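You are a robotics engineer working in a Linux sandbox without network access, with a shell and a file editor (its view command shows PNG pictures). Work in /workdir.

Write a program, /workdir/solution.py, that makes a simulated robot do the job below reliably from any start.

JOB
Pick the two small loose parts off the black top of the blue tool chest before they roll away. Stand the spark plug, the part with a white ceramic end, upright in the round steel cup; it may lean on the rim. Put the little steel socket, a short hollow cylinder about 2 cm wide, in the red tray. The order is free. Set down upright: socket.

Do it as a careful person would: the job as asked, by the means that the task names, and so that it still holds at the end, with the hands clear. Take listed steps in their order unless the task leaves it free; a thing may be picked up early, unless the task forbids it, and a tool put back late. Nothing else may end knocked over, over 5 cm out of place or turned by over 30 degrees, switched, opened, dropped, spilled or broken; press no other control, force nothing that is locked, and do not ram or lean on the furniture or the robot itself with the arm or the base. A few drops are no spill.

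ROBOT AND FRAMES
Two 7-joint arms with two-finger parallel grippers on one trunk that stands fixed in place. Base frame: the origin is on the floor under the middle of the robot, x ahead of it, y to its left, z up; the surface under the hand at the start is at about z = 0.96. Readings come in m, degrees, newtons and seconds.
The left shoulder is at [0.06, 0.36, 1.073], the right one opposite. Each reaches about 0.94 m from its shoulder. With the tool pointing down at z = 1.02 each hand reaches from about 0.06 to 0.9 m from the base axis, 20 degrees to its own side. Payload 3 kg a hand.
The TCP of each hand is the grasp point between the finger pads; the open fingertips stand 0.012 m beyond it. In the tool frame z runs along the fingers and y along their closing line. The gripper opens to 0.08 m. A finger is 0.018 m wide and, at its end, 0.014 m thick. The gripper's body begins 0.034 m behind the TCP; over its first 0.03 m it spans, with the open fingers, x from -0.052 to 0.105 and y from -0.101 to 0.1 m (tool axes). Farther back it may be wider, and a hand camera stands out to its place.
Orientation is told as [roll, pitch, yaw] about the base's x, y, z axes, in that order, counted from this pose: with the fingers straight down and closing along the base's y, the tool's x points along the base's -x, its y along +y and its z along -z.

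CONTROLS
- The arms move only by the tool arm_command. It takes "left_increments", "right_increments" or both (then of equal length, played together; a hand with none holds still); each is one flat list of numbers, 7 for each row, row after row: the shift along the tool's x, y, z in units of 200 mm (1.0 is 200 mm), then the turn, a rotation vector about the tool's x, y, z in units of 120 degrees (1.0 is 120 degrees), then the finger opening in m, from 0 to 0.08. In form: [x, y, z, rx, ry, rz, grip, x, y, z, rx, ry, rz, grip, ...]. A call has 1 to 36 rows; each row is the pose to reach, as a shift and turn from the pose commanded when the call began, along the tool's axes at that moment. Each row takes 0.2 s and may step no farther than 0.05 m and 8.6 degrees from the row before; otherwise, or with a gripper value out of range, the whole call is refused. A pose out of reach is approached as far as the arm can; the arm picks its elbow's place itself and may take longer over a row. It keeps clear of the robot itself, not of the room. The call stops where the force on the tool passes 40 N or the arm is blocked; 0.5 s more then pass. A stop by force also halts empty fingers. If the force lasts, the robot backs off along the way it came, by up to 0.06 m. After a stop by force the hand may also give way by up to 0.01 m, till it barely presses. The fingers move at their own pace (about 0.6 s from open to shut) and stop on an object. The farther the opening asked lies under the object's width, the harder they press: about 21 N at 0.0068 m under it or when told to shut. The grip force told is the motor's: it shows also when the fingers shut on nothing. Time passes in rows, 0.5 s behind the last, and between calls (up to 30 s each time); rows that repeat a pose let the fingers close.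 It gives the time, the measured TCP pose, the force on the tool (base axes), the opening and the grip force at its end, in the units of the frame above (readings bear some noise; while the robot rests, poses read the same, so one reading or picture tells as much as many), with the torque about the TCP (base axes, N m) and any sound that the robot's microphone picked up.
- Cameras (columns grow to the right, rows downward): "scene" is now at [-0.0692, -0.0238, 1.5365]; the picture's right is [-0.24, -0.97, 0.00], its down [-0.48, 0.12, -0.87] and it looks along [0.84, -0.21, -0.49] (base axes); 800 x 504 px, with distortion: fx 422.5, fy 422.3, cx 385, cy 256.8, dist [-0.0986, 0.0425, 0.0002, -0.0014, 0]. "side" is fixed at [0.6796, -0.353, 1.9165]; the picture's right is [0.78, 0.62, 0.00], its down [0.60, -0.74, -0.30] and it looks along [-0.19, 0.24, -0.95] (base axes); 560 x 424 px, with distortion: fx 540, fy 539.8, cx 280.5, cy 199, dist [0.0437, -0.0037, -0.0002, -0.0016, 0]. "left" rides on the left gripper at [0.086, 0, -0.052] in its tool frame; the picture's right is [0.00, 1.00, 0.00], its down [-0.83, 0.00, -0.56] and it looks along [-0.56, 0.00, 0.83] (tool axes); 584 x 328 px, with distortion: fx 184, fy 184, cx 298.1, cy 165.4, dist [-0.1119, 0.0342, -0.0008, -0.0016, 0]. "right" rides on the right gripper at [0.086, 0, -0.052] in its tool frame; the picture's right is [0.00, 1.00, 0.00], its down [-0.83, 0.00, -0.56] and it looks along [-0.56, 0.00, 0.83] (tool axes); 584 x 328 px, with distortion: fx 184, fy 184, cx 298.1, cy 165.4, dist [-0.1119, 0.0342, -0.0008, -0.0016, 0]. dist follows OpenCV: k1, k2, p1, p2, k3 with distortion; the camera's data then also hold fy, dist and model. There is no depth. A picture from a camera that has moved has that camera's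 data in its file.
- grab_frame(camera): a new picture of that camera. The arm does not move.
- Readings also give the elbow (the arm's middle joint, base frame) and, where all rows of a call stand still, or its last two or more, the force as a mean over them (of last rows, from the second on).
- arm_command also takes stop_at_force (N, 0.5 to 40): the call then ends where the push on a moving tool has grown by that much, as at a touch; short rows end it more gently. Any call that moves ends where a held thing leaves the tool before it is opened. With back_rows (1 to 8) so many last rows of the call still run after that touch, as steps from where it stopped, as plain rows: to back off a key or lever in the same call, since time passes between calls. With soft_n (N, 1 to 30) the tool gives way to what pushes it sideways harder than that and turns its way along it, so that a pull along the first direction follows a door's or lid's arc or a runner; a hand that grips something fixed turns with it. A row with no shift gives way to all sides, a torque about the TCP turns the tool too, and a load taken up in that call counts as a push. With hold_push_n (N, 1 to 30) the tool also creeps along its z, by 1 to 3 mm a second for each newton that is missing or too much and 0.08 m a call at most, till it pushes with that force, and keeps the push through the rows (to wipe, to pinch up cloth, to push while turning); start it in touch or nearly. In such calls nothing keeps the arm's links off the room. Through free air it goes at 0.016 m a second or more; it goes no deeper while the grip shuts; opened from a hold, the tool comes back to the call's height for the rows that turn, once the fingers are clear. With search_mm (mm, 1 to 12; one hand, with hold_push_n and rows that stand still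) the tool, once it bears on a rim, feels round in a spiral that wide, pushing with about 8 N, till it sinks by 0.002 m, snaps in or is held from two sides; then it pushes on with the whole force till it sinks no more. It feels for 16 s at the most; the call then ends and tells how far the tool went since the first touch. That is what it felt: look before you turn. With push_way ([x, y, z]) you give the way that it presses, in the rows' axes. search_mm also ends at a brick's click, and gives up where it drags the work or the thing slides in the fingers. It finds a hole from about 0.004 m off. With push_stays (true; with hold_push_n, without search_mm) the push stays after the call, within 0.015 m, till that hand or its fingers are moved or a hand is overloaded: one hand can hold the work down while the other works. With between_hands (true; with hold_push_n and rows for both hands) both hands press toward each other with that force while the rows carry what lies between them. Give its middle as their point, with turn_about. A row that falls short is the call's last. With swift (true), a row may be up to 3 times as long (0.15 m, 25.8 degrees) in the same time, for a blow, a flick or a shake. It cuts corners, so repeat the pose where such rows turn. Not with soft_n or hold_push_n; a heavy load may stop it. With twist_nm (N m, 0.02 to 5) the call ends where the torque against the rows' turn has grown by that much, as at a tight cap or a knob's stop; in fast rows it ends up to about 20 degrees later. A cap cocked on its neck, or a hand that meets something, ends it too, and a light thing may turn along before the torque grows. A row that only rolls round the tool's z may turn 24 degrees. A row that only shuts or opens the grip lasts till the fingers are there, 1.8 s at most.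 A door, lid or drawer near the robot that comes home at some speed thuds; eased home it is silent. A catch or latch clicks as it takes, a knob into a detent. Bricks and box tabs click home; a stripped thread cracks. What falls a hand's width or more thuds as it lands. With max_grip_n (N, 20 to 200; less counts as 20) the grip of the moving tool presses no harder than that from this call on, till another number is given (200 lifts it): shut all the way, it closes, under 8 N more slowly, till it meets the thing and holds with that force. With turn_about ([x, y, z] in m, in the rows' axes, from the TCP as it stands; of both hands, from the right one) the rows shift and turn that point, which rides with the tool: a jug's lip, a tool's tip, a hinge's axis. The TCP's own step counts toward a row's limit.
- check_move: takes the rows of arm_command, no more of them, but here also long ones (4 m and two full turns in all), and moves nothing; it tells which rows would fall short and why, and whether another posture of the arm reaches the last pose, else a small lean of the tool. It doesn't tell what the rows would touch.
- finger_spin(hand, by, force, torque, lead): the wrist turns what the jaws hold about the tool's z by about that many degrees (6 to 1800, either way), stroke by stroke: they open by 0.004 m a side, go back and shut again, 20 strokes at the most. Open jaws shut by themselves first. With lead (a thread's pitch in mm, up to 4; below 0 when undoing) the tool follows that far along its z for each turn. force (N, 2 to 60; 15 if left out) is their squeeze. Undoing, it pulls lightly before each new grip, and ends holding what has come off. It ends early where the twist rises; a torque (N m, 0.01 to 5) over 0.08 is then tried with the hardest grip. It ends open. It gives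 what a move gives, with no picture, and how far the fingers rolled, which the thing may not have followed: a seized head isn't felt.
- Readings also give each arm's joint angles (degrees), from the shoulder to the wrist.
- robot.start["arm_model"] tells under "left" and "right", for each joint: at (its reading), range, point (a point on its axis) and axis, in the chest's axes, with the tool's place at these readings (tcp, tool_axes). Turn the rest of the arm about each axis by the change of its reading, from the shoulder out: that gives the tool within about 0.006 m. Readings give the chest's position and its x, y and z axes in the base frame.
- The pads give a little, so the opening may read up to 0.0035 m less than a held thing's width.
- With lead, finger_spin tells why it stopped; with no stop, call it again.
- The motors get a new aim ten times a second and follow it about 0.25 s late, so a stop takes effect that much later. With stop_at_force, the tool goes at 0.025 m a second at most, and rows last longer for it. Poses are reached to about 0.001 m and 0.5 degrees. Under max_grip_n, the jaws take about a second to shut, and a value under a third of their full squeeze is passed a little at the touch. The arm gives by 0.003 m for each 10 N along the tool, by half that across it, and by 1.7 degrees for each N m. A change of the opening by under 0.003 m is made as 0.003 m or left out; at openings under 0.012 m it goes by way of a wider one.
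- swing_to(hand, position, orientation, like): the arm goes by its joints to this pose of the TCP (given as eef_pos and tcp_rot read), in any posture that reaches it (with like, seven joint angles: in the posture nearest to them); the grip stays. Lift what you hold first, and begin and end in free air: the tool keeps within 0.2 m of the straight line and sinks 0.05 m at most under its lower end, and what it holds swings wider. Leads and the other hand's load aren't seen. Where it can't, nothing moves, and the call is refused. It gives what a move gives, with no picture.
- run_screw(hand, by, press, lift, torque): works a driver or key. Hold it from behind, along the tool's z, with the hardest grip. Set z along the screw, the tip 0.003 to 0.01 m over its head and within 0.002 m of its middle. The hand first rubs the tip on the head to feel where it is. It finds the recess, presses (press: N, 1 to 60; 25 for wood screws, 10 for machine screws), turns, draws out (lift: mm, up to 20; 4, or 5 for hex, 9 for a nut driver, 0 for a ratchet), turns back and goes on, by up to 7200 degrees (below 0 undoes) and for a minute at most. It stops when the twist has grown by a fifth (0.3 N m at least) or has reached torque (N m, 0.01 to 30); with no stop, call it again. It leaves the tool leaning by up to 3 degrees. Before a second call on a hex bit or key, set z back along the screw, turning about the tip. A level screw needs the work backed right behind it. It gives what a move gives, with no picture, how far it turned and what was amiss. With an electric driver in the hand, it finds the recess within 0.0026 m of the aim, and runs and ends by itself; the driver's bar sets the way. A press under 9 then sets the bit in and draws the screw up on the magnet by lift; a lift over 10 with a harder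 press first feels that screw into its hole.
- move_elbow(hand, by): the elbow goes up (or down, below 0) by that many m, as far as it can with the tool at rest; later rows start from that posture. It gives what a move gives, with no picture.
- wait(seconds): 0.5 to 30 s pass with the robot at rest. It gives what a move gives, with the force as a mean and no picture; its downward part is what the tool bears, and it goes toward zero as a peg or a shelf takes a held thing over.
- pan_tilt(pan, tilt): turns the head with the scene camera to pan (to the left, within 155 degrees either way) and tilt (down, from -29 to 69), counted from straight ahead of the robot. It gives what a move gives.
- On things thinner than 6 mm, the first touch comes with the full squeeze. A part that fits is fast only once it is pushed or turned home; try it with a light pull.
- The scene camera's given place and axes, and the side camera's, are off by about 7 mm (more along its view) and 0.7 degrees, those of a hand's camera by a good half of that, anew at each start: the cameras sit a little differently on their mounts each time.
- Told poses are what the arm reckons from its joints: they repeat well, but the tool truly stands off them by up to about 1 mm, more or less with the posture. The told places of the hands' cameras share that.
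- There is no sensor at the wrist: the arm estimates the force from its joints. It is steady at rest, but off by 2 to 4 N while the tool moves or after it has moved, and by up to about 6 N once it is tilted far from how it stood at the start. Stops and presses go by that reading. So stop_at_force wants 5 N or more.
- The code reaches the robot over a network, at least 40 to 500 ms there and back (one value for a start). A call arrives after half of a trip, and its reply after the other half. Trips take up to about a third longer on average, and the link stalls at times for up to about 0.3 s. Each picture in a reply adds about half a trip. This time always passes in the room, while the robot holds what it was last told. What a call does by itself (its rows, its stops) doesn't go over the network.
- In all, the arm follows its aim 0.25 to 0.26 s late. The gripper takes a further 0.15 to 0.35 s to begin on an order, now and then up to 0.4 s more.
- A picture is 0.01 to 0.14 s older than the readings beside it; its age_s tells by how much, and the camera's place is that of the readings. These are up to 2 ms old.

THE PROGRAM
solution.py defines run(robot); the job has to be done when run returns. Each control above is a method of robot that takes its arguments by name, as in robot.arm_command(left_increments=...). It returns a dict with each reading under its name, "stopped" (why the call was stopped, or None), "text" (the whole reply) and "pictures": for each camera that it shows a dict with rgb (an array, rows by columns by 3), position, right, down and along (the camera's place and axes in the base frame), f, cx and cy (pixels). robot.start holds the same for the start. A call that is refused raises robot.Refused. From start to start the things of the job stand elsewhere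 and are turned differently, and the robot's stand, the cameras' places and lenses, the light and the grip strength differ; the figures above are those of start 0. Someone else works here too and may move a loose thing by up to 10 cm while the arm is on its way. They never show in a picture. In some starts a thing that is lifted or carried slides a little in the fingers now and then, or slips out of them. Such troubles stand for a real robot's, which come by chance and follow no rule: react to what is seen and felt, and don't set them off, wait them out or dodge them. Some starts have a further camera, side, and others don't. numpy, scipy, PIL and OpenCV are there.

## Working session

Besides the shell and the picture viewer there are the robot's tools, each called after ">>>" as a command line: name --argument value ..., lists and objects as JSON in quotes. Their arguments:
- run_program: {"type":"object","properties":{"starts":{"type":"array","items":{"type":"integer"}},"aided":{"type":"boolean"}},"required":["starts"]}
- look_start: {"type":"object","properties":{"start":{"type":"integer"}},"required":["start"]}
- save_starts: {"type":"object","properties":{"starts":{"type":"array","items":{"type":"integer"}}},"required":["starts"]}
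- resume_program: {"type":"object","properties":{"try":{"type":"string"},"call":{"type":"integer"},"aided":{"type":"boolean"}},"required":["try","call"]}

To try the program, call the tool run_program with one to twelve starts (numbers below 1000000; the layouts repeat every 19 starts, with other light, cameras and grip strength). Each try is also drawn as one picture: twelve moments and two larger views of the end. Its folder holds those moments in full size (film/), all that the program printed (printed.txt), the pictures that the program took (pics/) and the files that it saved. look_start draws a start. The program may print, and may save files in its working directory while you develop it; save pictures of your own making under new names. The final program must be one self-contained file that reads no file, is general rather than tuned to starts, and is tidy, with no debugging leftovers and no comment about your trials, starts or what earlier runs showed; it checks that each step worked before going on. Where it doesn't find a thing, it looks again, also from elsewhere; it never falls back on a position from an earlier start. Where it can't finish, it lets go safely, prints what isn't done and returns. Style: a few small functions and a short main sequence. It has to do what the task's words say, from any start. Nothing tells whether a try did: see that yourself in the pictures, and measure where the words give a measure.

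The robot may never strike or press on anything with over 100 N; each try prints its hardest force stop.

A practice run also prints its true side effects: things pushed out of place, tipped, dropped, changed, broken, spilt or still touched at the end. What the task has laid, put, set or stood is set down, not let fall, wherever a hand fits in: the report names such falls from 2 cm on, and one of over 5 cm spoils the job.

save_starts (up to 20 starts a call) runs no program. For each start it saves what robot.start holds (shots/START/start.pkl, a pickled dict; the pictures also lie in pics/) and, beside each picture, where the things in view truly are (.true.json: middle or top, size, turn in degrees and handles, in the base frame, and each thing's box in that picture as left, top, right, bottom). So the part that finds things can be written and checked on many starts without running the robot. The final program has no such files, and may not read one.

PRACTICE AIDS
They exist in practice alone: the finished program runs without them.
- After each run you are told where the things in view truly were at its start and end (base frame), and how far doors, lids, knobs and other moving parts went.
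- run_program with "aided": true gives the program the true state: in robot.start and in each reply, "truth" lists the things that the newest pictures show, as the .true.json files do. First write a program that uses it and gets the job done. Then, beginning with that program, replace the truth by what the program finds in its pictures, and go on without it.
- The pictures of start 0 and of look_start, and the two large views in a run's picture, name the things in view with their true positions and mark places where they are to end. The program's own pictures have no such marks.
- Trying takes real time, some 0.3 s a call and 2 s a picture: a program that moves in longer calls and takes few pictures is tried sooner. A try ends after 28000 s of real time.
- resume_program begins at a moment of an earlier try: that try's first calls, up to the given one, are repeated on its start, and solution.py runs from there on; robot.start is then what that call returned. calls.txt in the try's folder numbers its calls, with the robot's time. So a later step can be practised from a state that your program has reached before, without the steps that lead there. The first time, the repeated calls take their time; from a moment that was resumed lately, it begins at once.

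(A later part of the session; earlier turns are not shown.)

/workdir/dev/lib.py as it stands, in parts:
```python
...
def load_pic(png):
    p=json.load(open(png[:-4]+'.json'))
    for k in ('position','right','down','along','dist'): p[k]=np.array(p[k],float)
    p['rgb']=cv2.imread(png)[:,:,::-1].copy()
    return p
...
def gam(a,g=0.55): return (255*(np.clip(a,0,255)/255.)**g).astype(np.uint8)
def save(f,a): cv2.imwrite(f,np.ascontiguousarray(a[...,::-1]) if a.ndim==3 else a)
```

```bash
cd /workdir && cat src/1_head.py src/3_motion.py
```

```text
"""Stand the spark plug in the steel cup and the socket in the red tray."""
from collections import namedtuple
from itertools import product

import cv2
import numpy as np
from scipy.optimize import least_squares, minimize
from scipy.spatial import cKDTree
from scipy.spatial.transform import Rotation

# Sizes of the things, in metres. The chest stands in a corner of the room.
MAT = 0.96
CHEST_SIZE, CHEST_RIM, RIGHT_WALL_GAP = (0.46, 0.68), 0.014, 0.11
TRAY_SIZE, BLOCK_SIZE, BOX_HEIGHT, TRAY_FLOOR = (0.13, 0.105), (0.085, 0.055), 0.022, 0.004
CUP_RADIUS, CUP_HEIGHT, CUP_FLOOR = 0.034, 0.06, 0.004
LENGTH = {"plug": 0.082, "socket": 0.028}
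RADIUS = {"plug": 0.009, "socket": 0.0093}

UP = np.array([0.0, 0.0, 1.0])
TOOL_DOWN = np.diag([-1.0, 1.0, -1.0])

Thing = namedtuple("Thing", "centre axis")
Pose = namedtuple("Pose", "place axes")


class Setback(Exception):
    """A step did not work out; look again and retry."""


def heading(degrees):
    return np.array([np.cos(np.radians(degrees)), np.sin(np.radians(degrees)), 0.0])


def unit(vector):
    return vector / np.linalg.norm(vector)


def turn(axis, degrees):
    return Rotation.from_rotvec(axis * degrees, degrees=True).as_matrix()


def tool_axes(yaw, pitch=0.0):
    """Fingers down and closing level; a positive pitch raises the camera's side."""
    return Rotation.from_euler("yz", [pitch, yaw], degrees=True).as_matrix() @ TOOL_DOWN


def raised(pose, height):
    return Pose(np.r_[pose.place[:2], height], pose.axes)


def flat_distance(a, b):
    return np.linalg.norm(a[:2] - b[:2])


# ---------------------------------------------------------------- clearance

def rectangle(thing, size, height):
    """Points along the edge of a level rectangle."""
    t = np.linspace(-0.5, 0.5, int(max(size) / 0.004))
    edge = np.vstack([np.c_[t, 0 * t + s] for s in (-0.5, 0.5)] + [np.c_[0 * t + s, t] for s in (-0.5, 0.5)]) * size
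    return np.r_[thing.centre[:2], MAT + height] + edge @ np.array([thing.axis, np.cross(UP, thing.axis)])


def outline(name, thing):
    """Points on those parts of a thing that a hand could run into."""
    circle = np.array([heading(a) for a in range(0, 360, 6)])
    if name == "chest":
        return rectangle(thing, np.subtract(CHEST_SIZE, 0.014), CHEST_RIM)
    if name == "tray":
        return rectangle(thing, TRAY_SIZE, BOX_HEIGHT)
    if name == "block":
        return np.vstack([rectangle(thing, np.multiply(BLOCK_SIZE, k), BOX_HEIGHT) for k in (1, 0.7, 0.4, 0.1)])
    if name == "cup":
        return np.vstack([np.r_[thing.centre[:2], MAT + h] + circle * (CUP_RADIUS - (CUP_HEIGHT - h) / 8)
                          for h in np.arange(CUP_HEIGHT, 0.01, -0.008)])
    ring = Rotation.align_vectors(thing.axis, UP)[0].apply(circle[::6] * RADIUS[name])
    return np.vstack([thing.centre + ring + thing.axis * s * LENGTH[name] for s in np.linspace(-0.5, 0.5, 12)])


def finger_balls(opening):
    """Balls (x, y, z, radius) in the tool frame that fill the two fingers."""
    return np.array([(x, side * (opening / 2 + y), z, 0.003)
                     for z in np.arange(0.009, -0.034, -0.006) for x in (-0.007, 0, 0.007) for side in (-1, 1)
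                     for y in np.linspace(0.003, 0.011 + (0.009 - z) / 3.3, 3)])


HAND_BALLS = np.array(
    [(x, y, -0.044, 0.01) for x in (-0.014, 0, 0.014) for y in np.linspace(-0.092, 0.092, 19)]
    + [(x, y, z, 0.02) for x in (-0.013, 0.013) for y in np.linspace(-0.084, 0.084, 9) for z in (-0.062, -0.085, -0.11)]
    + [(-0.038, y, z, 0.015) for y in (-0.03, -0.015, 0, 0.015, 0.03) for z in (-0.058, -0.075)]
    + [(0.093, 0, -0.063, 0.019), (0.072, 0, -0.08, 0.012), (0.052, 0, -0.094, 0.012)]
    + [(0, 0, z, 0.05) for z in (-0.13, -0.16, -0.19, -0.22, -0.245)])


def held_balls(name, held):
    return np.array([(*(held.centre + held.axis * s * (LENGTH[name] - RADIUS[name])), RADIUS[name])
                     for s in np.linspace(-0.5, 0.5, 9)])


def balls_at(poses, balls):
    return np.vstack([np.c_[pose.place + balls[:, :3] @ pose.axes.T, balls[:, 3]] for pose in poses])


class Room:
    """The walls, the mat, the idle arm and the things that are in the way."""

    def __init__(self, things, idle_arm, ignore=None):
        self.chest = things["chest"]
        self.tree = cKDTree(np.vstack([outline(n, t) for n, t in things.items() if n != ignore]))
        self.idle = np.vstack([idle_arm.link_balls(idle_arm.joints), balls_at([idle_arm.pose], HAND_BALLS[-5:] + [0, 0, 0.07, 0.06])])

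    def gap(self, balls, over_mat=True):
        """The least free distance round some balls."""
        centres, radii = balls[:, :3], balls[:, 3]
        offset = centres - self.chest.centre
        free = [CHEST_SIZE[0] / 2 - offset @ self.chest.axis,
                CHEST_SIZE[1] / 2 + RIGHT_WALL_GAP + offset @ np.cross(UP, self.chest.axis),
                self.tree.query(centres, distance_upper_bound=radii.max() + 0.03)[0]]
        if over_mat:
            free.append(centres[:, 2] - MAT)
        return (np.min(free, axis=0) - radii).min()

    def hand_gap(self, poses, tips):
        """The same for the hand; the fingers and what they hold need only half as much room."""
        return min(self.gap(balls_at(poses, HAND_BALLS)), 2 * self.gap(balls_at(poses, tips), over_mat=False))

    def arm_gap(self, balls):
        apart = np.linalg.norm(balls[:, None, :3] - self.idle[:, :3], axis=2) - balls[:, 3:] - self.idle[:, 3]
        return min(self.gap(balls), apart.min() - 0.03)


# ---------------------------------------------------------------- arms

def as_vector(pose):
    """Place, swing of the fingers from straight down, and yaw about them."""
    normal = np.cross(-UP, pose.axes[:, 2])
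    swing = normal * np.arctan2(np.linalg.norm(normal), -pose.axes[2, 2]) / max(np.linalg.norm(normal), 1e-9)
    twist = Rotation.from_rotvec(-swing).as_matrix() @ pose.axes @ TOOL_DOWN
    return np.r_[pose.place, swing[:2], np.arctan2(twist[1, 0], twist[0, 0])]


def between(start, end, step, long_way=False):
    """Poses from start to end, each within one row of the last."""
    a, b = as_vector(start), as_vector(end)
    yaw = (b[5] - a[5] + np.pi) % (2 * np.pi) - np.pi
    b[5] = a[5] + yaw - long_way * np.sign(yaw) * 2 * np.pi
    turning = np.linalg.norm(b[3:5] - a[3:5]) + abs(b[5] - a[5])
    count = int(max(np.linalg.norm(b[:3] - a[:3]) / step, turning / np.radians(7.5))) + 1
    v = np.linspace(a, b, count + 1)[1:]
    turns = Rotation.from_rotvec(np.c_[v[:, 3:5], np.zeros(count)]) * Rotation.from_rotvec(np.outer(v[:, 5], UP))
    return [Pose(place, axes @ TOOL_DOWN) for place, axes in zip(v[:, :3], turns.as_matrix())]


class Arm:
    """One arm: its readings, a model to rehearse moves with, and its commands."""

    def __init__(self, robot, side):
        self.robot, self.side, self.opening = robot, side, 0.08
        model, origin, axes = robot.start["arm_model"][side], robot.start["chest position"], np.array(robot.start["chest axes"])
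        self.zero, self.limits = np.radians(model["at"]), np.radians(model["range"])
        self.points, self.axes = origin + np.array(model["point"]) @ axes, np.array([unit(a) for a in model["axis"] @ axes])
        self.tool = Pose(origin + np.array(model["tcp"]) @ axes, (np.array(model["tool_axes"]) @ axes).T)
        self.skews = np.array([np.cross(np.eye(3), axis) for axis in self.axes])
        self.read(robot.start)

    def read(self, reply):
        turned = Rotation.from_euler("xyz", reply[self.side + "_tcp_rot"], degrees=True).as_matrix()
        self.pose = Pose(np.array(reply[self.side + "_eef_pos"]), turned @ TOOL_DOWN)
        self.joints = np.radians(reply[self.side + "_joint angles"])
        self.gap = reply[self.side + "_finger_gap"]
        return reply

    def chain(self, joints):
        """The tool's pose, and a point on and the direction of each joint's axis."""
        change = (joints - self.zero)[:, None, None]
        turns = np.eye(3) + np.sin(change) * self.skews + (1 - np.cos(change)) * (self.skews @ self.skews)
        total, shift, points, axes = np.eye(3), np.zeros(3), [], []
        for point, axis, joint_turn in zip(self.points, self.axes, turns):
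            points.append(total @ point + shift)
            axes.append(total @ axis)
            total = total @ joint_turn
            shift = points[-1] - total @ point
        return Pose(total @ self.tool.place + shift, total @ self.tool.axes), np.array(points), np.array(axes)

    def link_balls(self, joints):
        _, points, axes = self.chain(joints)
        elbow, wrist = points[3], points[4]
        return np.array([(*(elbow + axes[3] * s), 0.07) for s in (-0.06, 0, 0.06)]
                        + [(*(elbow + (wrist - elbow) * s), 0.07) for s in (0.3, 0.5)]
                        + [(*(wrist + (elbow - wrist) * s + axes[5] * t), 0.055) for s in (0, 0.25) for t in (-0.075, 0, 0.075)])

    def track(self, joints, poses):
        """The joint angles along some poses; None if one is out of easy reach."""
        way = []
        for goal in poses:
            for _ in range(3):
                pose, points, axes = self.chain(joints)
                skew = goal.axes @ pose.axes.T
                error = np.r_[goal.place - pose.place, (skew - skew.T)[[2, 0, 1], [1, 2, 0]] / 2]
                jacobian = np.hstack([np.cross(axes, pose.place - points), axes]).T
                joints = joints + jacobian.T @ np.linalg.solve(jacobian @ jacobian.T + 1e-5 * np.eye(6), error)
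            near_limit = np.min([joints - self.limits[:, 0], self.limits[:, 1] - joints]) < np.radians(9)
            straight = joints[3] < np.radians(37) or joints[5] < np.radians(20)
            if near_limit or straight or np.linalg.norm(error) > 0.002:
                return None
            way.append(joints)
        return way

    def command(self, poses, **options):
        """Play poses as rows; tells why the arm was stopped, if it was."""
        for first in range(0, len(poses), 36):
            place, axes = self.pose
            rows = [np.r_[axes.T @ (pose.place - place) / 0.2,
                          Rotation.from_matrix(axes.T @ pose.axes).as_rotvec(degrees=True) / 120, self.opening]
                    for pose in poses[first:first + 36]]
            reply = self.read(self.robot.arm_command(**{self.side + "_increments": np.ravel(rows).tolist()}, **options))
            if reply["stopped"]:
                return reply["stopped"]
        return None

    def follow(self, poses):
        """Move through free air, and check the arrival."""
        stopped = self.command(poses)
        if stopped or np.linalg.norm(self.pose.place - poses[-1].place) > 0.006:
            raise Setback(f"the {self.side} arm did not get there ({stopped})")

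    def lower(self, pose):
        """Go slowly to a pose, but no farther than a light touch; tells how far short it ended."""
        self.command(between(self.pose, pose, 0.003), stop_at_force=5)
        return self.pose.place[2] - pose.place[2]

    def grip(self, opening):
        self.opening = opening
        self.command([self.pose] * 2)


def rehearse(arm, room, joints, stops, tips, margin):
    """Rows through some stops that keep clear of everything, and the last joint angles; or None."""
    rows = []
    for start, end in zip(stops, stops[1:]):
        for long_way in (False, True) if np.trace(start.axes.T @ end.axes) < 1.5 else (False,):
            leg = between(start, end, 0.03, long_way)
            way = arm.track(joints, leg)
            if (way and room.arm_gap(np.vstack([arm.link_balls(q) for q in way])) > margin
                    and room.hand_gap(between(start, end, 0.008, long_way), tips) > margin):
                break
        else:
            return None
        rows, joints = rows + leg + [end] * (len(leg) > 1), way[-1]
    return rows, joints
```

```bash
cd /workdir && cat src/4_plan.py src/5_job.py
```

```text
# ---------------------------------------------------------------- planning

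HOVER, REACH_OPENING, MARGINS = 0.075, 0.042, (0.012, 0.005)
GRIP_WIDTH = {"plug": 0.012, "socket": 0.019}


def standing(thing):
    return thing.axis[2] > 0.7


def bearing(vector):
    return np.degrees(np.arctan2(vector[1], vector[0]))


def yaws(first=0.0):
    return [first + yaw for yaw in sorted(range(-165, 195, 15), key=abs)]


def in_tool(pose, thing):
    """Where a thing lies in the fingers that have closed on it."""
    middle = np.array([1.0, 0.0, 1.0])
    return Thing((thing.centre - pose.place) @ pose.axes * middle, unit(thing.axis @ pose.axes * middle))


def pose_for(held, thing, yaw):
    """The pose, at some yaw, that brings a held thing to where `thing` is."""
    closing = unit(np.cross(np.cross(thing.axis, heading(yaw + 90)), thing.axis))
    wanted = np.c_[thing.axis, closing, np.cross(thing.axis, closing)]
    axes = wanted @ np.c_[held.axis, [0, 1, 0], np.cross(held.axis, [0, 1, 0])].T
    return Pose(thing.centre - axes @ held.centre, axes)


def grasps(name, thing, to_stand):
    """Ways to take a thing, the best first. To stand a lying one up, the hand leans over its top end."""
    if standing(thing):
        top = thing.centre + thing.axis * (LENGTH[name] / 2 - 0.007)
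        return [Pose(top, tool_axes(yaw, pitch)) for pitch in (0, -10, -20, 10, -30) for yaw in yaws()]
    if to_stand:
        ways = [(0, pitch, LENGTH[name] / 2 - min(0.014, LENGTH[name] / 4)) for pitch in (45, 40, 35, 30, 25)]
    else:
        ways = [(flip + skew, pitch, along * LENGTH[name]) for skew in (0, 25, -25) for pitch in (0, -15, 15, -25)
                for along in (0.15, -0.3, 0.3) for flip in (0, 180)]
    poses = []
    for flip, pitch, along in ways:
        axes = tool_axes(bearing(thing.axis) + flip, pitch)
        height = MAT + 0.002 + 0.012 * abs(axes[2, 2]) + 0.009 * abs(axes[2, 0])
        poses.append(Pose(np.r_[(thing.centre + thing.axis * along)[:2], height], axes))
    return poses


def poses_in_cup(things, held):
    """The plug's foot on the cup's floor, its top leaning a little away from the hand."""
    foot = np.r_[things["cup"].centre[:2], MAT + CUP_FLOOR]
    for lean, yaw in product((3, 8, 13), yaws()):
        axis = turn(heading(yaw + 90), lean) @ UP
        yield pose_for(held, Thing(foot + axis * LENGTH["plug"] / 2, axis), yaw)


def poses_standing(spots, floor, held):
    """The socket on its foot; from a slanted grip it may lean so little that it rocks upright."""
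    for lean, spot, yaw in product((0, 15, 20) if held.axis[2] > -0.8 else (0,), spots, yaws()):
        axis = turn(heading(yaw + 90), lean) @ UP
        height = floor + LENGTH["socket"] / 2 * axis[2] + RADIUS["socket"] * np.linalg.norm(axis[:2])
        yield pose_for(held, Thing(np.r_[spot[:2], height], axis), yaw)


def poses_in_tray(things, held):
    tray = things["tray"]
    spots = [tray.centre + tray.axis * shift for shift in (0, 0.025, -0.025)]
    return poses_standing(spots, MAT + TRAY_FLOOR, held)


def route(arm, room, joints, start, goal, tips, margin, hover=HOVER):
    """Rows up, across and to `hover` over a goal, and the joint angles at the goal; or None."""
    if room.hand_gap([goal], tips) < margin:
        return None
    over = raised(goal, goal.place[2] + hover)
    leaving = min(margin, room.hand_gap([start], tips) - 0.002)
    for extra in (0.0, 0.04, 0.08):
        lifted = raised(start, max(start.place[2], MAT + 0.09 + extra))
        up = rehearse(arm, room, joints, [start, lifted], tips, leaving)
        if not up:
            return None
        across = rehearse(arm, room, up[1], [lifted, raised(over, over.place[2] + extra), over], tips, margin)
        down = across and rehearse(arm, room, across[1], [over, goal], tips, margin)
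        if down:
            return up[0] + across[0], down[1]
    return None


def plan_drop(arm, room, joints, start, name, held, goals, margin):
    """The first goal that a held thing can be brought to, and the rows to just over it; or None."""
    tips = np.vstack([finger_balls(GRIP_WIDTH[name] + 0.008), held_balls(name, held)])
    for goal in goals:
        way = route(arm, room, joints, start, goal, tips, margin)
        if way:
            return goal, way[0]
    return None


def plan_pick(arms, things, name, to_stand, goals, margins=MARGINS):
    """An arm, a grasp and the rows to just over it, from which one of the goals can be reached; or None."""
    tips = finger_balls(REACH_OPENING)
    nearest = sorted(arms, key=lambda arm: flat_distance(arm.points[0], things[name].centre))
    for margin, (arm, idle) in product(margins, (nearest, nearest[::-1])):
        room, tried = Room(things, idle, ignore=name), []
        for grasp in grasps(name, things[name], to_stand):
            held = in_tool(grasp, things[name])
            if any(np.allclose(held, failed, atol=0.003) for failed in tried):
                continue
            way = route(arm, room, arm.joints, arm.pose, grasp, tips, margin)
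            if way:
                if plan_drop(arm, room, way[1], grasp, name, held, goals(things, held), margin):
                    return arm, grasp, way[0]
                tried.append(held)
    return None


def free_spots(things, name):
    """Ways to put a thing elsewhere on the mat, well away from the rest; the nearest first."""
    chest, thing = things["chest"], things[name]
    others = cKDTree(np.vstack([outline(n, t) for n, t in things.items() if n != name])[:, :2])
    grid = [chest.centre + chest.axis * x + np.cross(UP, chest.axis) * y
            for x in np.arange(-0.16, 0.11, 0.04) for y in np.arange(-0.24, 0.25, 0.04)]
    turns = (0,) if standing(thing) else (0, 45, -45, 90, -90, 135, -135, 180)
    spots = [(flat_distance(spot, thing.centre) + abs(angle) / 1500, Thing(np.r_[spot[:2], thing.centre[2]], turn(UP, angle) @ thing.axis))
             for spot in grid for angle in turns
             if others.query(spot[:2])[0] > 0.03 + LENGTH[name] / 2 + 0.012]
    return [spot for _, spot in sorted(spots, key=lambda entry: entry[0])]


def poses_on_mat(spot):
    def poses(things, held):
        if standing(spot):
            return poses_standing([spot.centre], MAT, held)
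        return [pose_for(held, spot, bearing(spot.axis) + 180 * (held.axis[0] > 0))]
    return poses


def plan_relay(arms, things, name, goals):
    """A move of a thing to a spot from which it can be taken to its goal; or None."""
    for spot in free_spots(things, name)[:120]:
        if plan_pick(arms, {**things, name: spot}, name, True, goals, margins=MARGINS[:1]):
            pick = plan_pick(arms, things, name, False, poses_on_mat(spot))
            if pick:
                return pick, poses_on_mat(spot)
    return None


# ---------------------------------------------------------------- the job

PARKED = {"left": Pose(np.array([0.36, 0.42, 1.22]), TOOL_DOWN), "right": Pose(np.array([0.36, -0.36, 1.22]), TOOL_DOWN)}
FOOT = 0.0


class Cell:
    def __init__(self, robot):
        self.robot, self.arms, self.things = robot, [Arm(robot, "left"), Arm(robot, "right")], {}

    def room(self, arm, ignore=None):
        return Room(self.things, self.arms[arm is self.arms[0]], ignore)

    def look(self, arm, tag=""):
        r = self.robot.grab_frame(camera=arm.side)
        for t in r["truth"]:
            for n in ("plug", "socket", "cup", "tray"):
                if n in t["name"]:
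                    self.things[n] = from_truth(n, t)
                    if n == self.name:
                        log(tag, n, t["centre"], t["yaw"], t["tilt"], "in tool", np.round((self.things[n].centre - arm.pose.place) @ arm.pose.axes, 4), np.round(self.things[n].axis @ arm.pose.axes, 2), arm.gap)

    def park(self, arm):
        way = route(arm, self.room(arm), arm.joints, arm.pose, PARKED[arm.side], finger_balls(arm.opening), 0.005, hover=0)
        log("park", bool(way))
        arm.follow(way[0] if way else between(arm.pose, PARKED[arm.side], 0.04))


def log(*a):
    print(*a, file=open("log.txt", "a"))


def from_truth(n, t):
    axis = heading(t["yaw"]) if n == "tray" else turn(heading(t["yaw"]), t["tilt"]) @ UP
    return Thing(np.array(t["centre"]), axis)


def transfer(cell, name, goals):
    cell.name = name
    for _ in range(4):
        pick, aim = plan_pick(cell.arms, cell.things, name, True, goals), goals
        if not pick:
            pick, aim = plan_relay(cell.arms, cell.things, name, goals)
        arm, grasp, rows = pick
        held = in_tool(grasp, cell.things[name])
        before = cell.things[name]
        arm.opening = REACH_OPENING
        arm.follow(rows)
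        cell.look(arm, "hover")
        if flat_distance(before.centre, cell.things[name].centre) < 0.003:
            arm.follow(between(arm.pose, raised(grasp, grasp.place[2] + 0.025), 0.015))
            cell.look(arm, "low")
        if flat_distance(before.centre, cell.things[name].centre) < 0.003:
            break
        print("moved", name)
    log("short", arm.lower(grasp))
    arm.grip(0.0)
    cell.look(arm, "gripped")
    for _ in range(3):
        before = dict(cell.things)
        goal, rows = next(filter(None, (plan_drop(arm, cell.room(arm, name), arm.joints, arm.pose, name, held, aim(cell.things, held), m) for m in MARGINS)))
        arm.follow(rows)
        cell.look(arm, "over goal")
        if arm.gap < 0.005:
            print("lost", name); cell.look(arm, "lost"); cell.park(arm); cell.robot.grab_frame(camera="scene"); cell.look(arm, "lost"); return False
        if all(flat_distance(before[n].centre, cell.things[n].centre) < 0.003 for n in ("cup", "tray")):
            break
        print("moved target")
    arm.follow(between(arm.pose, raised(goal, goal.place[2] + 0.015), 0.015))
    cell.look(arm, "near goal")
    log("short", arm.lower(raised(goal, goal.place[2] - 0.004)) - 0.004)
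    cell.look(arm, "touch")
    arm.grip(GRIP_WIDTH[name] + 0.01)
    cell.look(arm, "open")
    arm.follow(between(arm.pose, raised(goal, goal.place[2] + HOVER), 0.015))
    cell.look(arm, "up")
    cell.park(arm)
    return aim is goals


def run(robot):
    cell = Cell(robot)
    for t in robot.start["truth"]:
        for n in ("plug", "socket", "cup", "tray"):
            if n in t["name"]:
                cell.things[n] = from_truth(n, t)
    p = cell.things["plug"].centre
    cell.things["chest"] = Thing(np.r_[p[0], p[1] + 0.2, MAT], heading(0))
    cell.things["block"] = Thing(p + [0.139, 0.23, 0], heading(90))
    for arm in cell.arms:
        cell.park(arm)
    for name, goals in (("socket", poses_in_tray), ("plug", poses_in_cup)):
        for _ in range(3):
            if transfer(cell, name, goals):
                break
    robot.wait(seconds=3)
    cell.look(cell.arms[1], "end")
    print({n: round(np.degrees(np.arccos(cell.things[n].axis[2]))) for n in ("plug", "socket")})
```

```bash
cd /workdir && cat dev/spy.py dev/lib.py dev/offline.py dev/build.sh; for s in 1 6; do echo == $s; grep -n park runs/008_start$s/log.txt; tail -n 6 runs/008_start$s/spy.txt | cut -c1-400; done
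```

```text
class Spy:
    def __init__(s, robot):
        s.r = robot; s.start = robot.start; s.Refused = robot.Refused; s.n = 0
    def __getattr__(s, name):
        def call(**kw):
            rep = getattr(s.r, name)(**kw); s.n += 1
            with open('spy.txt', 'a') as f:
                h = 'left' if 'left_increments' in kw or kw.get('hand') == 'left' else 'right'
                if name == 'grab_frame':
                    print(s.n, name, kw['camera'], file=f)
                    if 'truth' in rep:
                        import json; print(json.dumps({'n': s.n, 'camera': kw['camera'], 'position': rep['pictures'][kw['camera']]['position'].tolist(), 'truth': [t for t in rep['truth'] if any(k in t['name'] for k in ('plug', 'socket', 'cup', 'tray', 'block'))]}), file=open('truth.jsonl', 'a'))
                elif 't' in rep:
                    print(s.n, rep['t'], name, h, len(kw.get(h + '_increments', [])) // 7, rep[h + '_eef_pos'], rep[h + '_tcp_rot'], rep[h + '_wrist_force'], rep[h + '_joint angles'], rep[h + '_finger_gap'], rep['stopped'], [(k, v) for k, v in rep.items() if 'sound' in k or 'hear' in k], file=f)
            return rep
        return call


plain_run = run


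def run(robot):
    plain_run(Spy(robot))
import json, glob, pickle, numpy as np, cv2
def load_pic(png):
    p=json.load(open(png[:-4]+'.json'))
    for k in ('position','right','down','along','dist'): p[k]=np.array(p[k],float)
    p['rgb']=cv2.imread(png)[:,:,::-1].copy()
    return p
def start(i): return pickle.load(open(f'/workdir/shots/{i}/start.pkl','rb'))
def truth(i):
    th={}
    for f in glob.glob(f'/workdir/shots/{i}/pics/*.true.json'):
        for t in json.load(open(f))['things']: th[t['name']]=t
    return th
def project(p,P):
    d=np.asarray(P,float)-p['position']
    z=d@p['along']; zz=np.maximum(z,1e-6)
    x=d@p['right']/zz; y=d@p['down']/zz
    k1,k2,p1,p2,k3=p['dist']; r2=x*x+y*y
    g=1+k1*r2+k2*r2*r2+k3*r2**3
    u=p['f']*(x*g+2*p1*x*y+p2*(r2+2*x*x))+p['cx']
    v=p['fy']*(y*g+p1*(r2+2*y*y)+2*p2*x*y)+p['cy']
    bad=(z<1e-3)|(r2>4.5)
    return np.stack([np.where(bad,-1e4,u),np.where(bad,-1e4,v)],-1)
def ray(p,uv):
    K=np.array([[p['f'],0,p['cx']],[0,p['fy'],p['cy']],[0,0,1]])
    n=cv2.undistortPointsIter(np.asarray(uv,float).reshape(-1,1,2),K,p['dist'],None,None,(3,50,1e-9)).reshape(-1,2)
    d=n[:,:1]*p['right']+n[:,1:]*p['down']+p['along']
    return d/np.linalg.norm(d,axis=1,keepdims=True)
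def onplane(p,uv,z):
    d=ray(p,uv); return p['position']+d*((z-p['position'][2])/d[:,2])[:,None]
def ortho(p,z,x0,x1,y0,y1,res):
    X,Y=np.meshgrid(np.arange(x1,x0,-res),np.arange(y1,y0,-res),indexing='ij')
    uv=project(p,np.stack([X,Y,np.full_like(X,z)],-1)).astype(np.float32)
    return cv2.remap(p['rgb'],uv[...,0],uv[...,1],cv2.INTER_CUBIC)
def gam(a,g=0.55): return (255*(np.clip(a,0,255)/255.)**g).astype(np.uint8)
def save(f,a): cv2.imwrite(f,np.ascontiguousarray(a[...,::-1]) if a.ndim==3 else a)
import sys,time; sys.path.insert(0,'/workdir/dev')
from lib import start, truth
import numpy as np
for f in ('1_head','3_motion','4_plan'): exec(open(f'/workdir/src/{f}.py').read())
FOOT=0.0
class R: pass
def things_of(i):
    t=truth(i); p=np.array(t['spark plug']['centre'])
    return {'chest':Thing(np.r_[p[0],p[1]+.2,MAT],heading(0)),'plug':Thing(p,heading(0)),'cup':Thing(np.array(t['steel cup']['centre']),UP),
      'socket':Thing(np.array(t['three-eighths drive socket']['centre']),UP),'tray':Thing(np.array(t['red tray']['centre']),heading(t['red tray']['yaw'])),'block':Thing(p+[.139,.23,0],heading(90))}
def arms_of(i):
    r=R(); r.start=start(i); arms=[Arm(r,'left'),Arm(r,'right')]
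    for a,p in zip(arms,([.36,.42,1.22],[.36,-.36,1.22])):
        g=Pose(np.array(p),tool_axes(0)); a.joints=a.track(a.joints,between(a.pose,g,.03))[-1]; a.pose=g
    return arms
def desc(p): 
    v=as_vector(p); return f'yaw {np.degrees(v[5]):.0f} tilt {np.degrees(np.hypot(*v[3:5])):.0f}'
if __name__=='__main__':
  for i in range(19):
    th=things_of(i); arms=arms_of(i); out=f'{i}'
    for name,goals in (('socket',poses_in_tray),('plug',poses_in_cup)):
        t=time.time(); p=plan_pick(arms,th,name,True,goals); t=time.time()-t
        if p:
            arm,g,rows=p; room=Room(th,arms[arm is arms[0]],name); q=arm.track(arm.joints,rows+between(rows[-1],g,.03))[-1]; held=in_tool(g,th[name])
            d=plan_drop(arm,room,q,g,name,held,goals(th,held),.005)
            out+=f' | {name} {arm.side} {desc(g)} gap {room.hand_gap([g],finger_balls(.042)):.3f} -> {desc(d[0])} {t:.1f}s'
        else:
            t=time.time(); r=plan_relay(arms,th,name,goals); t=time.time()-t
            out+=f' | {name} RELAY {t:.1f}s'
            if r:
                (arm,g,rows),gl=r; d=list(gl(th,in_tool(g,th[name])))[0]; out+=f' {arm.side} {desc(g)} -> {np.round(d.place,3)} {desc(d)}'
            else: out+=' NONE'
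        th['socket']=Thing(th['tray'].centre*[1,1,0]+[0,0,.977],UP)
    print(out)
#!/bin/bash
# usage: build.sh [extra files appended]
cd /workdir; cat src/[0-9]_*.py "$@" > solution.py
== 1
1:park True
2:park True
13:park True
24:park True
35:park False
51 grab_frame right
52 79.0 arm_command right 2 [0.7075, -0.2342, 1.0326] [-0.2, -47.1, -29.8] [1.4, 0.1, 4.0] [29.9, 12.6, -16.8, 117.6, -65.8, 30.4, 97.7] 0.0224 None []
53 grab_frame right
54 80.7 arm_command right 5 [0.7067, -0.2353, 1.1074] [0.3, -46.7, -30.1] [1.8, 0.8, 2.5] [29.3, 6.3, -15.0, 115.9, -57.0, 35.5, 86.4] 0.0224 None []
55 grab_frame right
56 83.6 arm_command right 11 [0.3989, -0.344, 1.2055] [-2.3, -5.3, -3.1] [0.5, -0.2, 0.5] [34.1, -47.0, -20.4, 138.2, -19.1, 83.1, 24.1] 0.0224 stopped in row 11 (right hand): the arm was blocked; the commanded pose is now the measured one []
== 6
1:park True
2:park True
13:park True
24:park False
33 grab_frame right
34 58.2 arm_command right 2 [0.6851, -0.3659, 0.9736] [0.1, 0.2, -45.0] [1.8, -0.1, 1.4] [31.9, 22.9, -35.6, 107.5, 16.3, 54.8, 33.9] 0.0222 None []
35 grab_frame right
36 60.5 arm_command right 6 [0.6844, -0.3663, 1.0491] [0.1, 0.2, -45.0] [2.8, -0.4, -0.8] [32.7, 17.4, -37.0, 102.8, 11.8, 63.7, 36.7] 0.0222 None []
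37 grab_frame right
38 66.2 arm_command right 10 [0.4076, -0.3583, 1.1866] [-0.6, -0.3, -6.4] [1.5, -1.0, 0.7] [31.7, -42.8, -22.7, 137.1, -15.9, 83.6, 22.9] 0.0222 stopped in row 10 (right hand): the arm was blocked (forearm on something outside); the commanded pose is now the measured one []
```

```bash
cd /workdir && for s in 3 5 8; do echo == $s; cat runs/008_start$s/log.txt | cut -c1-220; done; ls runs runs/008_start5 runs/008_start5/pics
```

```text
== 3
park True
park True
hover socket [0.738, 0.101, 0.974] -33.0 0 in tool [-0.0001 -0.0002  0.0815] [ 0.  0. -1.] 0.0421
low socket [0.738, 0.101, 0.974] -33.0 0 in tool [-0.0001 -0.0001  0.032 ] [ 0.  0. -1.] 0.0421
short -0.00019999999999997797
gripped socket [0.738, 0.101, 0.974] -33.0 0 in tool [0.0006 0.     0.007 ] [ 0.  0. -1.] 0.0194
== 5
park True
park True
hover socket [0.763, -0.204, 0.974] -9.0 0 in tool [0.0004 0.     0.081 ] [ 0. -0. -1.] 0.0418
low socket [0.774, -0.141, 0.974] -18.0 0 in tool [-0.0111  0.0632  0.0326] [ 0. -0. -1.] 0.0418
hover socket [0.774, -0.141, 0.974] -18.0 0 in tool [-0.0005  0.0004  0.0822] [ 0. -0. -1.] 0.0418
low socket [0.774, -0.141, 0.974] -18.0 0 in tool [ 0.0007 -0.0006  0.0321] [-0.    0.01 -1.  ] 0.0418
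short 0.00019999999999997797
gripped socket [0.774, -0.141, 0.974] -18.0 0 in tool [-0.0002 -0.0001  0.0072] [ 0. -0. -1.] 0.0189
== 8
park True
park True
hover socket [0.519, -0.117, 0.974] -108.0 0 in tool [-0.0005 -0.0007  0.082 ] [ 0.  0. -1.] 0.042
low socket [0.519, -0.117, 0.974] -108.0 0 in tool [-0.      0.0005  0.032 ] [-0.01  0.   -1.  ] 0.042
short 0.00019999999999997797
gripped socket [0.519, -0.117, 0.974] -109.0 0 in tool [0.0005 0.0006 0.007 ] [-0.  0. -1.] 0.0195
runs:
002_start4
003_start0
003_start10
003_start2
003_start7
004_start10
005_start15
006_start4
006_start5
007_start4
007_start5
008_start1
008_start2
008_start3
008_start5
008_start6
008_start8
008_start9

runs/008_start5:
calls.txt
film
film.png
log.txt
pics
printed.txt
solution.py
spy.txt
truth.jsonl

runs/008_start5/pics:
000_left.json
000_left.png
000_right.json
000_right.png
000_scene.json
000_scene.png
000_side.json
000_side.png
005_right.json
005_right.png
008_right.json
008_right.png
010_right.json
010_right.png
012_right.json
012_right.png
016_right.json
016_right.png
```

```bash
cd /workdir && for s in 3 5 8; do echo == $s; tail -n 4 runs/008_start$s/spy.txt | cut -c1-420; done; echo; cat runs/008_start1/log.txt | cut -c1-200 | tail -n 14; cat runs/008_start1/spy.txt | grep arm_command | awk '{print}' | cut -c1-210 | sed -n '1,40p'
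```

```text
== 3
7 16.7 arm_command left 9 [0.7386, 0.101, 0.9808] [0.0, 0.0, 0.0] [-1.6, -1.1, 0.3] [22.0, 36.9, -1.4, 78.3, 0.9, 64.9, 20.4] 0.0421 None []
8 18.2 arm_command left 2 [0.7386, 0.101, 0.981] [0.0, 0.0, 0.0] [-1.2, -1.2, 0.2] [22.0, 36.9, -1.4, 78.3, 0.9, 64.9, 20.4] 0.0194 None []
9 grab_frame left
10 21.1 arm_command left 14 [0.6636, -0.0126, 1.0554] [0.1, 0.0, 0.1] [0.1, 0.8, -1.7] [30.8, 30.4, 1.3, 77.8, -0.8, 71.8, 32.2] 0.0 stopped in row 9 (left hand): the held thing left the tool; the commanded pose is now the measured one []
== 5
11 18.6 arm_command right 9 [0.7737, -0.1409, 0.9812] [-0.1, 0.0, 0.0] [0.3, -0.5, 1.9] [12.4, 41.9, 6.9, 70.1, -5.0, 68.4, 19.4] 0.0418 None []
12 20.0 arm_command right 2 [0.7738, -0.1409, 0.9812] [-0.1, 0.0, 0.0] [0.2, -0.6, 1.8] [12.4, 41.9, 6.9, 70.1, -5.0, 68.4, 19.4] 0.0189 None []
13 grab_frame right
14 21.5 arm_command right 14 [0.7725, -0.1379, 1.0501] [0.0, 0.0, 0.0] [0.2, -1.1, 0.2] [12.9, 40.0, 7.0, 63.1, -4.7, 77.1, 19.4] 0.0 stopped in row 5 (right hand): the held thing left the tool; the commanded pose is now the measured one []
== 8
7 14.0 arm_command right 9 [0.5198, -0.1175, 0.9812] [0.1, 0.3, -15.1] [-0.6, -0.2, 1.4] [1.8, 2.1, 26.0, 130.4, -1.0, 47.8, 43.6] 0.042 None []
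8 15.5 arm_command right 2 [0.5193, -0.1177, 0.981] [0.0, -0.1, -15.1] [-0.4, -0.6, 1.0] [1.9, 1.9, 26.0, 130.7, -1.3, 47.5, 43.9] 0.0195 None []
9 grab_frame right
10 17.1 arm_command right 15 [0.526, -0.1103, 1.0507] [0.1, 0.2, -14.6] [0.0, -1.2, 1.0] [2.2, -2.1, 25.7, 124.0, 1.3, 58.1, 41.8] 0.0 stopped in row 5 (right hand): the held thing left the tool; the commanded pose is now the measured one []

open plug [0.668, -0.348, 0.969] 45.0 90 in tool [0.0131 0.0007 0.0042] [-1. -0. -0.] 0.0224
up plug [0.668, -0.348, 0.969] 45.0 90 in tool [0.0129 0.0006 0.0805] [-1. -0. -0.] 0.0224
park True
hover plug [0.668, -0.348, 0.969] 45.0 90 in tool [-0.0325 -0.0007  0.0814] [-0.77 -0.   -0.64] 0.0422
low plug [0.668, -0.348, 0.969] 45.0 90 in tool [-0.0012 -0.0004  0.0427] [-0.76  0.01 -0.65] 0.0422
short 2.2378195393413236e-05
gripped plug [0.668, -0.348, 0.969] 45.0 90 in tool [0.0157 0.0007 0.0233] [-0.77 -0.   -0.64] 0.0094
over goal plug [0.713, -0.239, 1.08] 81.0 4 in tool [ 0.0155 -0.0002  0.0234] [-0.77  0.03 -0.64] 0.0094
near goal plug [0.713, -0.237, 1.02] 81.0 3 in tool [0.016  0.0009 0.0238] [-0.76  0.02 -0.64] 0.0094
short 0.0003756751710002372
touch plug [0.713, -0.237, 1.005] 81.0 3 in tool [0.0161 0.0004 0.0234] [-0.76  0.02 -0.64] 0.0094
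open plug [0.711, -0.236, 1.005] 81.0 1 in tool [0.0175 0.0003 0.0217] [-0.74  0.   -0.67] 0.0224
up plug [0.711, -0.236, 1.005] 81.0 0 in tool [0.0717 0.0012 0.0732] [-0.73  0.   -0.69] 0.0224
park False
1 4.0 arm_command left 17 [0.3608, 0.4204, 1.2197] [0.0, 0.0, 0.0] [-1.3, -2.6, 0.3] [17.7, -48.9, -18.5, 136.3, -13.8, 91.0, 5.0] 0.08 None []
2 6.8 arm_command right 11 [0.3598, -0.3597, 1.2199] [0.0, 0.0, 0.0] [1.2, -1.3, 2.0] [-3.4, -46.7, 2.3, 137.5, 1.6, 89.2, -1.9] 0.08 None []
3 11.8 arm_command left 20 [0.6384, 0.029, 1.0561] [0.0, 0.0, -0.1] [-1.6, -0.4, -0.1] [31.4, 21.5, -1.9, 91.4, 0.8, 67.1, 29.2] 0.042 None []
5 13.3 arm_command left 4 [0.6384, 0.0304, 1.0064] [0.0, 0.0, 0.0] [-2.2, -1.2, 2.8] [33.6, 23.8, -4.6, 95.6, 2.1, 60.8, 28.3] 0.042 None []
7 15.9 arm_command left 9 [0.6394, 0.0302, 0.9805] [0.0, 0.0, -0.1] [-1.9, -1.4, 0.4] [33.5, 25.5, -4.4, 96.9, 2.3, 57.7, 28.2] 0.042 None []
8 17.3 arm_command left 2 [0.6395, 0.0302, 0.9806] [0.0, 0.0, -0.1] [-1.8, -1.2, 0.3] [33.5, 25.5, -4.4, 96.9, 2.3, 57.7, 28.2] 0.0168 None []
10 20.2 arm_command left 11 [0.512, -0.0086, 1.0604] [0.0, 0.0, -0.1] [-0.5, -1.9, 0.2] [39.4, 6.6, -0.3, 111.8, 0.0, 61.6, 39.1] 0.0168 None []
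12 21.9 arm_command left 5 [0.5124, -0.0081, 0.9997] [0.0, 0.0, 0.0] [-1.4, -1.6, 1.0] [39.1, 10.3, 0.0, 116.3, 0.0, 53.4, 39.1] 0.0168 None []
14 24.3 arm_command left 7 [0.5115, -0.0078, 0.9849] [0.0, 0.0, 0.4] [0.0, 0.1, 0.9] [39.1, 11.3, 0.1, 117.3, 0.0, 51.4, 39.6] 0.0168 stopped in row 7 (left hand): the force on the tool changed by as much as wa
16 25.8 arm_command left 2 [0.5115, -0.0078, 0.9849] [0.0, 0.0, 0.4] [0.2, 0.0, 1.0] [39.1, 11.3, 0.1, 117.3, 0.0, 51.4, 39.6] 0.0288 None []
18 27.7 arm_command left 6 [0.5122, -0.0075, 1.0594] [0.0, -0.1, -0.1] [-1.5, -0.4, -0.6] [38.6, 6.5, 0.5, 112.1, -0.1, 61.3, 39.1] 0.0288 None []
20 32.4 arm_command left 20 [0.3609, 0.4197, 1.2209] [0.0, -0.1, -0.1] [-1.4, -0.9, 1.3] [20.5, -49.6, -20.1, 136.1, -15.1, 91.6, 6.6] 0.0288 None []
21 38.1 arm_command right 16 [0.6811, -0.3503, 1.0488] [0.1, -0.2, 25.0] [0.8, 0.2, 2.1] [-0.2, 13.6, 1.1, 104.1, -0.1, 62.2, -24.0] 0.042 None []
23 39.6 arm_command right 4 [0.6809, -0.3501, 0.9991] [-0.2, 0.5, 25.0] [0.4, -0.8, 2.2] [0.1, 16.7, 1.0, 107.2, -0.8, 56.5, -23.5] 0.042 None []
25 42.1 arm_command right 9 [0.6817, -0.3502, 0.974] [0.0, 0.1, 25.0] [0.8, 1.1, 2.8] [-0.1, 18.4, 1.1, 108.7, -0.5, 53.0, -23.8] 0.042 None []
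26 43.5 arm_command right 2 [0.6816, -0.3502, 0.9735] [-0.2, -0.4, 25.0] [0.6, 1.5, 1.8] [-0.1, 18.2, 1.1, 109.2, -0.5, 52.2, -23.8] 0.0092 None []
28 47.5 arm_command right 16 [0.6777, -0.3584, 1.0496] [0.1, 0.3, -45.1] [0.1, 0.3, 0.3] [4.9, 13.1, -5.2, 104.6, 1.7, 62.5, 44.2] 0.0092 None []
30 49.2 arm_command right 5 [0.6763, -0.3581, 0.989] [-0.1, 0.1, -44.9] [-0.9, -0.4, 0.9] [4.9, 16.5, -5.1, 109.2, 1.7, 54.5, 43.9] 0.0092 None []
32 51.5 arm_command right 7 [0.6768, -0.3576, 0.9731] [-0.1, 0.1, -44.9] [0.3, -0.1, 2.9] [4.9, 17.7, -5.0, 109.9, 1.9, 52.6, 43.8] 0.0092 stopped in row 7 (right hand): the force on the tool changed by as much
34 53.0 arm_command right 2 [0.6768, -0.3577, 0.9732] [-0.1, 0.1, -44.9] [-0.1, -0.2, 2.8] [4.9, 17.7, -5.0, 109.9, 1.9, 52.6, 43.8] 0.0224 None []
36 54.9 arm_command right 6 [0.6769, -0.3575, 1.0495] [-0.1, 0.1, -44.9] [1.2, 0.2, -1.2] [5.0, 13.0, -5.2, 104.8, 1.3, 62.4, 44.2] 0.0224 None []
38 58.6 arm_command right 15 [0.3587, -0.3594, 1.2176] [0.0, -0.3, -0.2] [1.7, 0.0, 1.4] [8.6, -47.4, -5.5, 138.1, -4.1, 88.9, 5.2] 0.0224 None []
39 63.0 arm_command right 16 [0.6877, -0.3669, 1.0523] [0.2, 39.9, -44.7] [1.9, -1.6, -1.9] [-1.3, 39.0, -11.9, 65.2, 29.4, 110.2, 33.8] 0.0422 None []
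41 64.5 arm_command right 4 [0.6871, -0.3667, 1.0023] [-0.2, 40.3, -45.5] [0.3, -1.4, -0.1] [-0.8, 40.4, -11.8, 70.1, 29.2, 104.8, 31.9] 0.0422 None []
43 67.1 arm_command right 9 [0.6865, -0.3674, 0.977] [-0.2, 39.6, -44.9] [0.5, 0.3, 1.3] [-0.4, 41.2, -11.8, 72.4, 28.6, 101.6, 30.3] 0.0422 None []
44 68.5 arm_command right 2 [0.6866, -0.3675, 0.977] [-0.2, 39.6, -45.0] [0.5, 0.0, 1.2] [-0.4, 41.2, -11.8, 72.3, 28.6, 101.6, 30.3] 0.0094 None []
46 73.9 arm_command right 23 [0.7075, -0.2357, 1.1073] [0.4, -46.8, -30.3] [0.9, -0.5, 4.0] [29.9, 6.5, -15.7, 115.8, -56.9, 35.4, 86.4] 0.0094 None []
48 75.5 arm_command right 4 [0.7069, -0.2345, 1.0479] [-0.2, -47.1, -29.8] [1.1, 1.1, 1.9] [29.9, 11.2, -16.6, 117.5, -64.0, 31.4, 95.4] 0.0094 None []
50 77.6 arm_command right 7 [0.7075, -0.2342, 1.0327] [-0.2, -47.1, -29.8] [1.4, 0.1, 3.9] [29.9, 12.6, -16.8, 117.6, -65.7, 30.4, 97.7] 0.0094 stopped in row 7 (right hand): the force on the tool changed by as
52 79.0 arm_command right 2 [0.7075, -0.2342, 1.0326] [-0.2, -47.1, -29.8] [1.4, 0.1, 4.0] [29.9, 12.6, -16.8, 117.6, -65.8, 30.4, 97.7] 0.0224 None []
54 80.7 arm_command right 5 [0.7067, -0.2353, 1.1074] [0.3, -46.7, -30.1] [1.8, 0.8, 2.5] [29.3, 6.3, -15.0, 115.9, -57.0, 35.5, 86.4] 0.0224 None []
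56 83.6 arm_command right 11 [0.3989, -0.344, 1.2055] [-2.3, -5.3, -3.1] [0.5, -0.2, 0.5] [34.1, -47.0, -20.4, 138.2, -19.1, 83.1, 24.1] 0.0224 stopped in row 11 (right hand): the arm was blocked; the commanded
```

View /workdir/runs/008_start5/film.png

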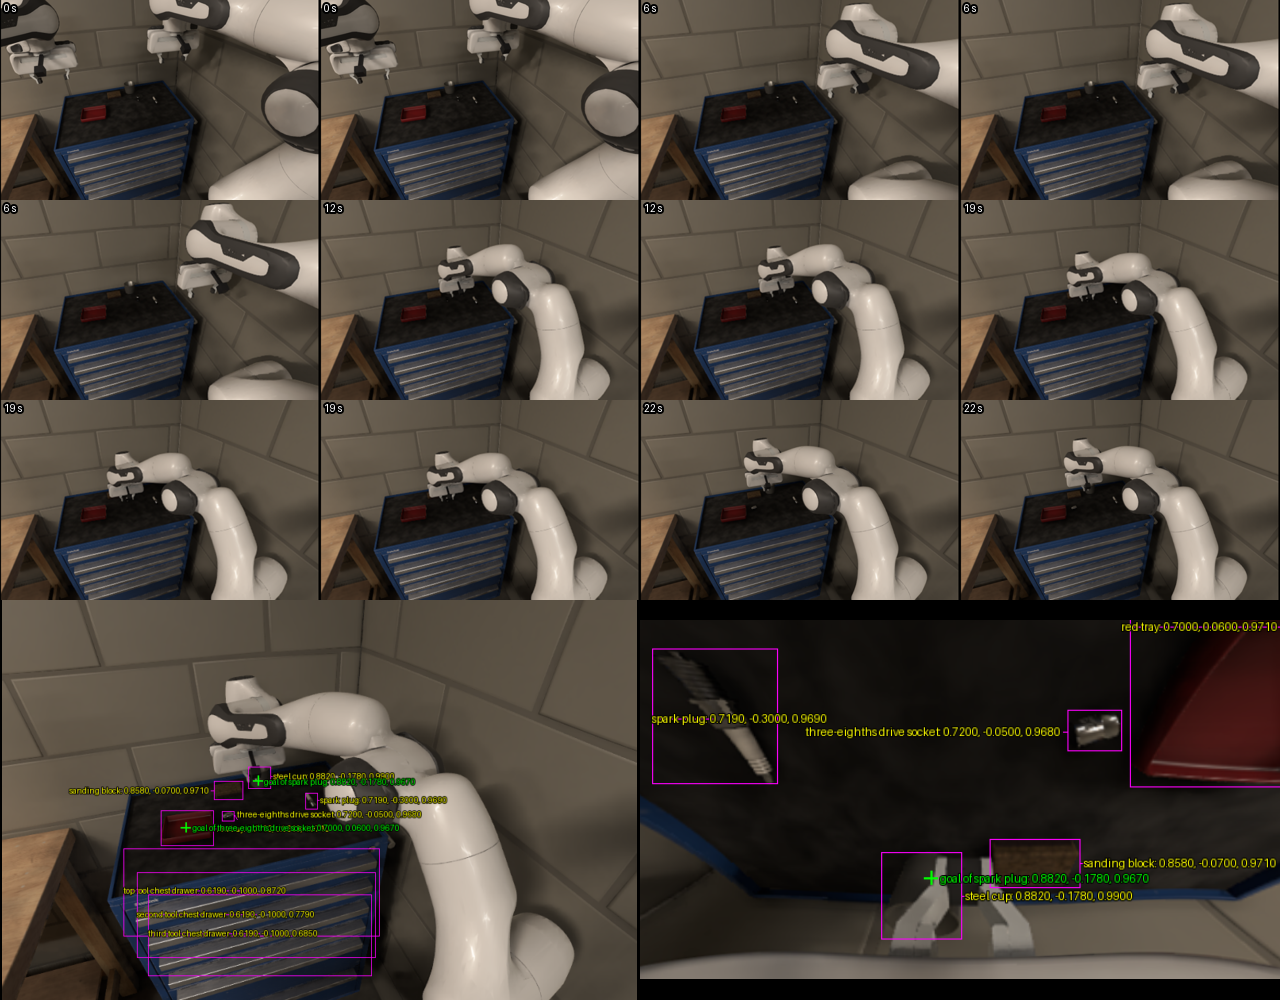

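```bash
cd /workdir && cat dev/sheet.py; ls runs/008_start1/pics | tr '\n' ' ' | sed 's/[0-9a-z_]*\.json //g'; python3 - <<'E'
import sys; sys.path.insert(0,'dev')
from lib import *
fs=['runs/008_start1/pics/'+f for f in ()]
import glob
out=[]
for s in (1,2,3,5,6,8,9):
    f=sorted(glob.glob(f'runs/008_start{s}/pics/0*[tT].png'))
    f=[x for x in f if '000_' not in x][0]
    out.append(load_pic(f)['rgb'][150:328,150:450])
out.append(out[0]*0)
im=np.vstack([np.hstack(out[i:i+2]) for i in range(0,8,2)])
save('dev/z.png',cv2.resize(gam(im,.7),None,fx=2,fy=2,interpolation=cv2.INTER_CUBIC))
E
```

```text
import sys; sys.path.insert(0,'/workdir/dev')
from lib import *
def sheet(files,cols,out='/workdir/dev/z.png',g=0.6,scale=1.0,label=True):
    ims=[]
    for f in files:
        a=gam(cv2.imread(f)[:,:,::-1],g) if isinstance(f,str) else f
        if scale!=1: a=cv2.resize(a,None,fx=scale,fy=scale,interpolation=cv2.INTER_AREA if scale<1 else cv2.INTER_CUBIC)
        a=np.ascontiguousarray(a)
        if label and isinstance(f,str): cv2.putText(a,f.replace('runs/','').replace('pics/',''),(3,12),0,0.4,(255,255,0))
        ims.append(a)
    h=max(a.shape[0] for a in ims); w=max(a.shape[1] for a in ims)
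    W=np.zeros((h*((len(ims)+cols-1)//cols),w*cols,3),np.uint8)
    for k,a in enumerate(ims): W[k//cols*h:k//cols*h+a.shape[0],k%cols*w:k%cols*w+a.shape[1]]=a
    save(out,W)
if __name__=='__main__':
    sheet(sys.argv[3:],int(sys.argv[1]),scale=float(sys.argv[2]))
000_left.png 000_right.png 000_scene.png 000_side.png 006_left.png 008_left.png 012_left.png 014_left.png 016_left.png 019_left.png 021_left.png 023_left.png 028_right.png 030_right.png 034_right.png 036_right.png 039_right.png 041_right.png 043_right.png 046_right.png 050_right.png 052_right.png 056_right.png 059_right.png 061_right.png 063_right.png 066_right.png 068_right.png 
```

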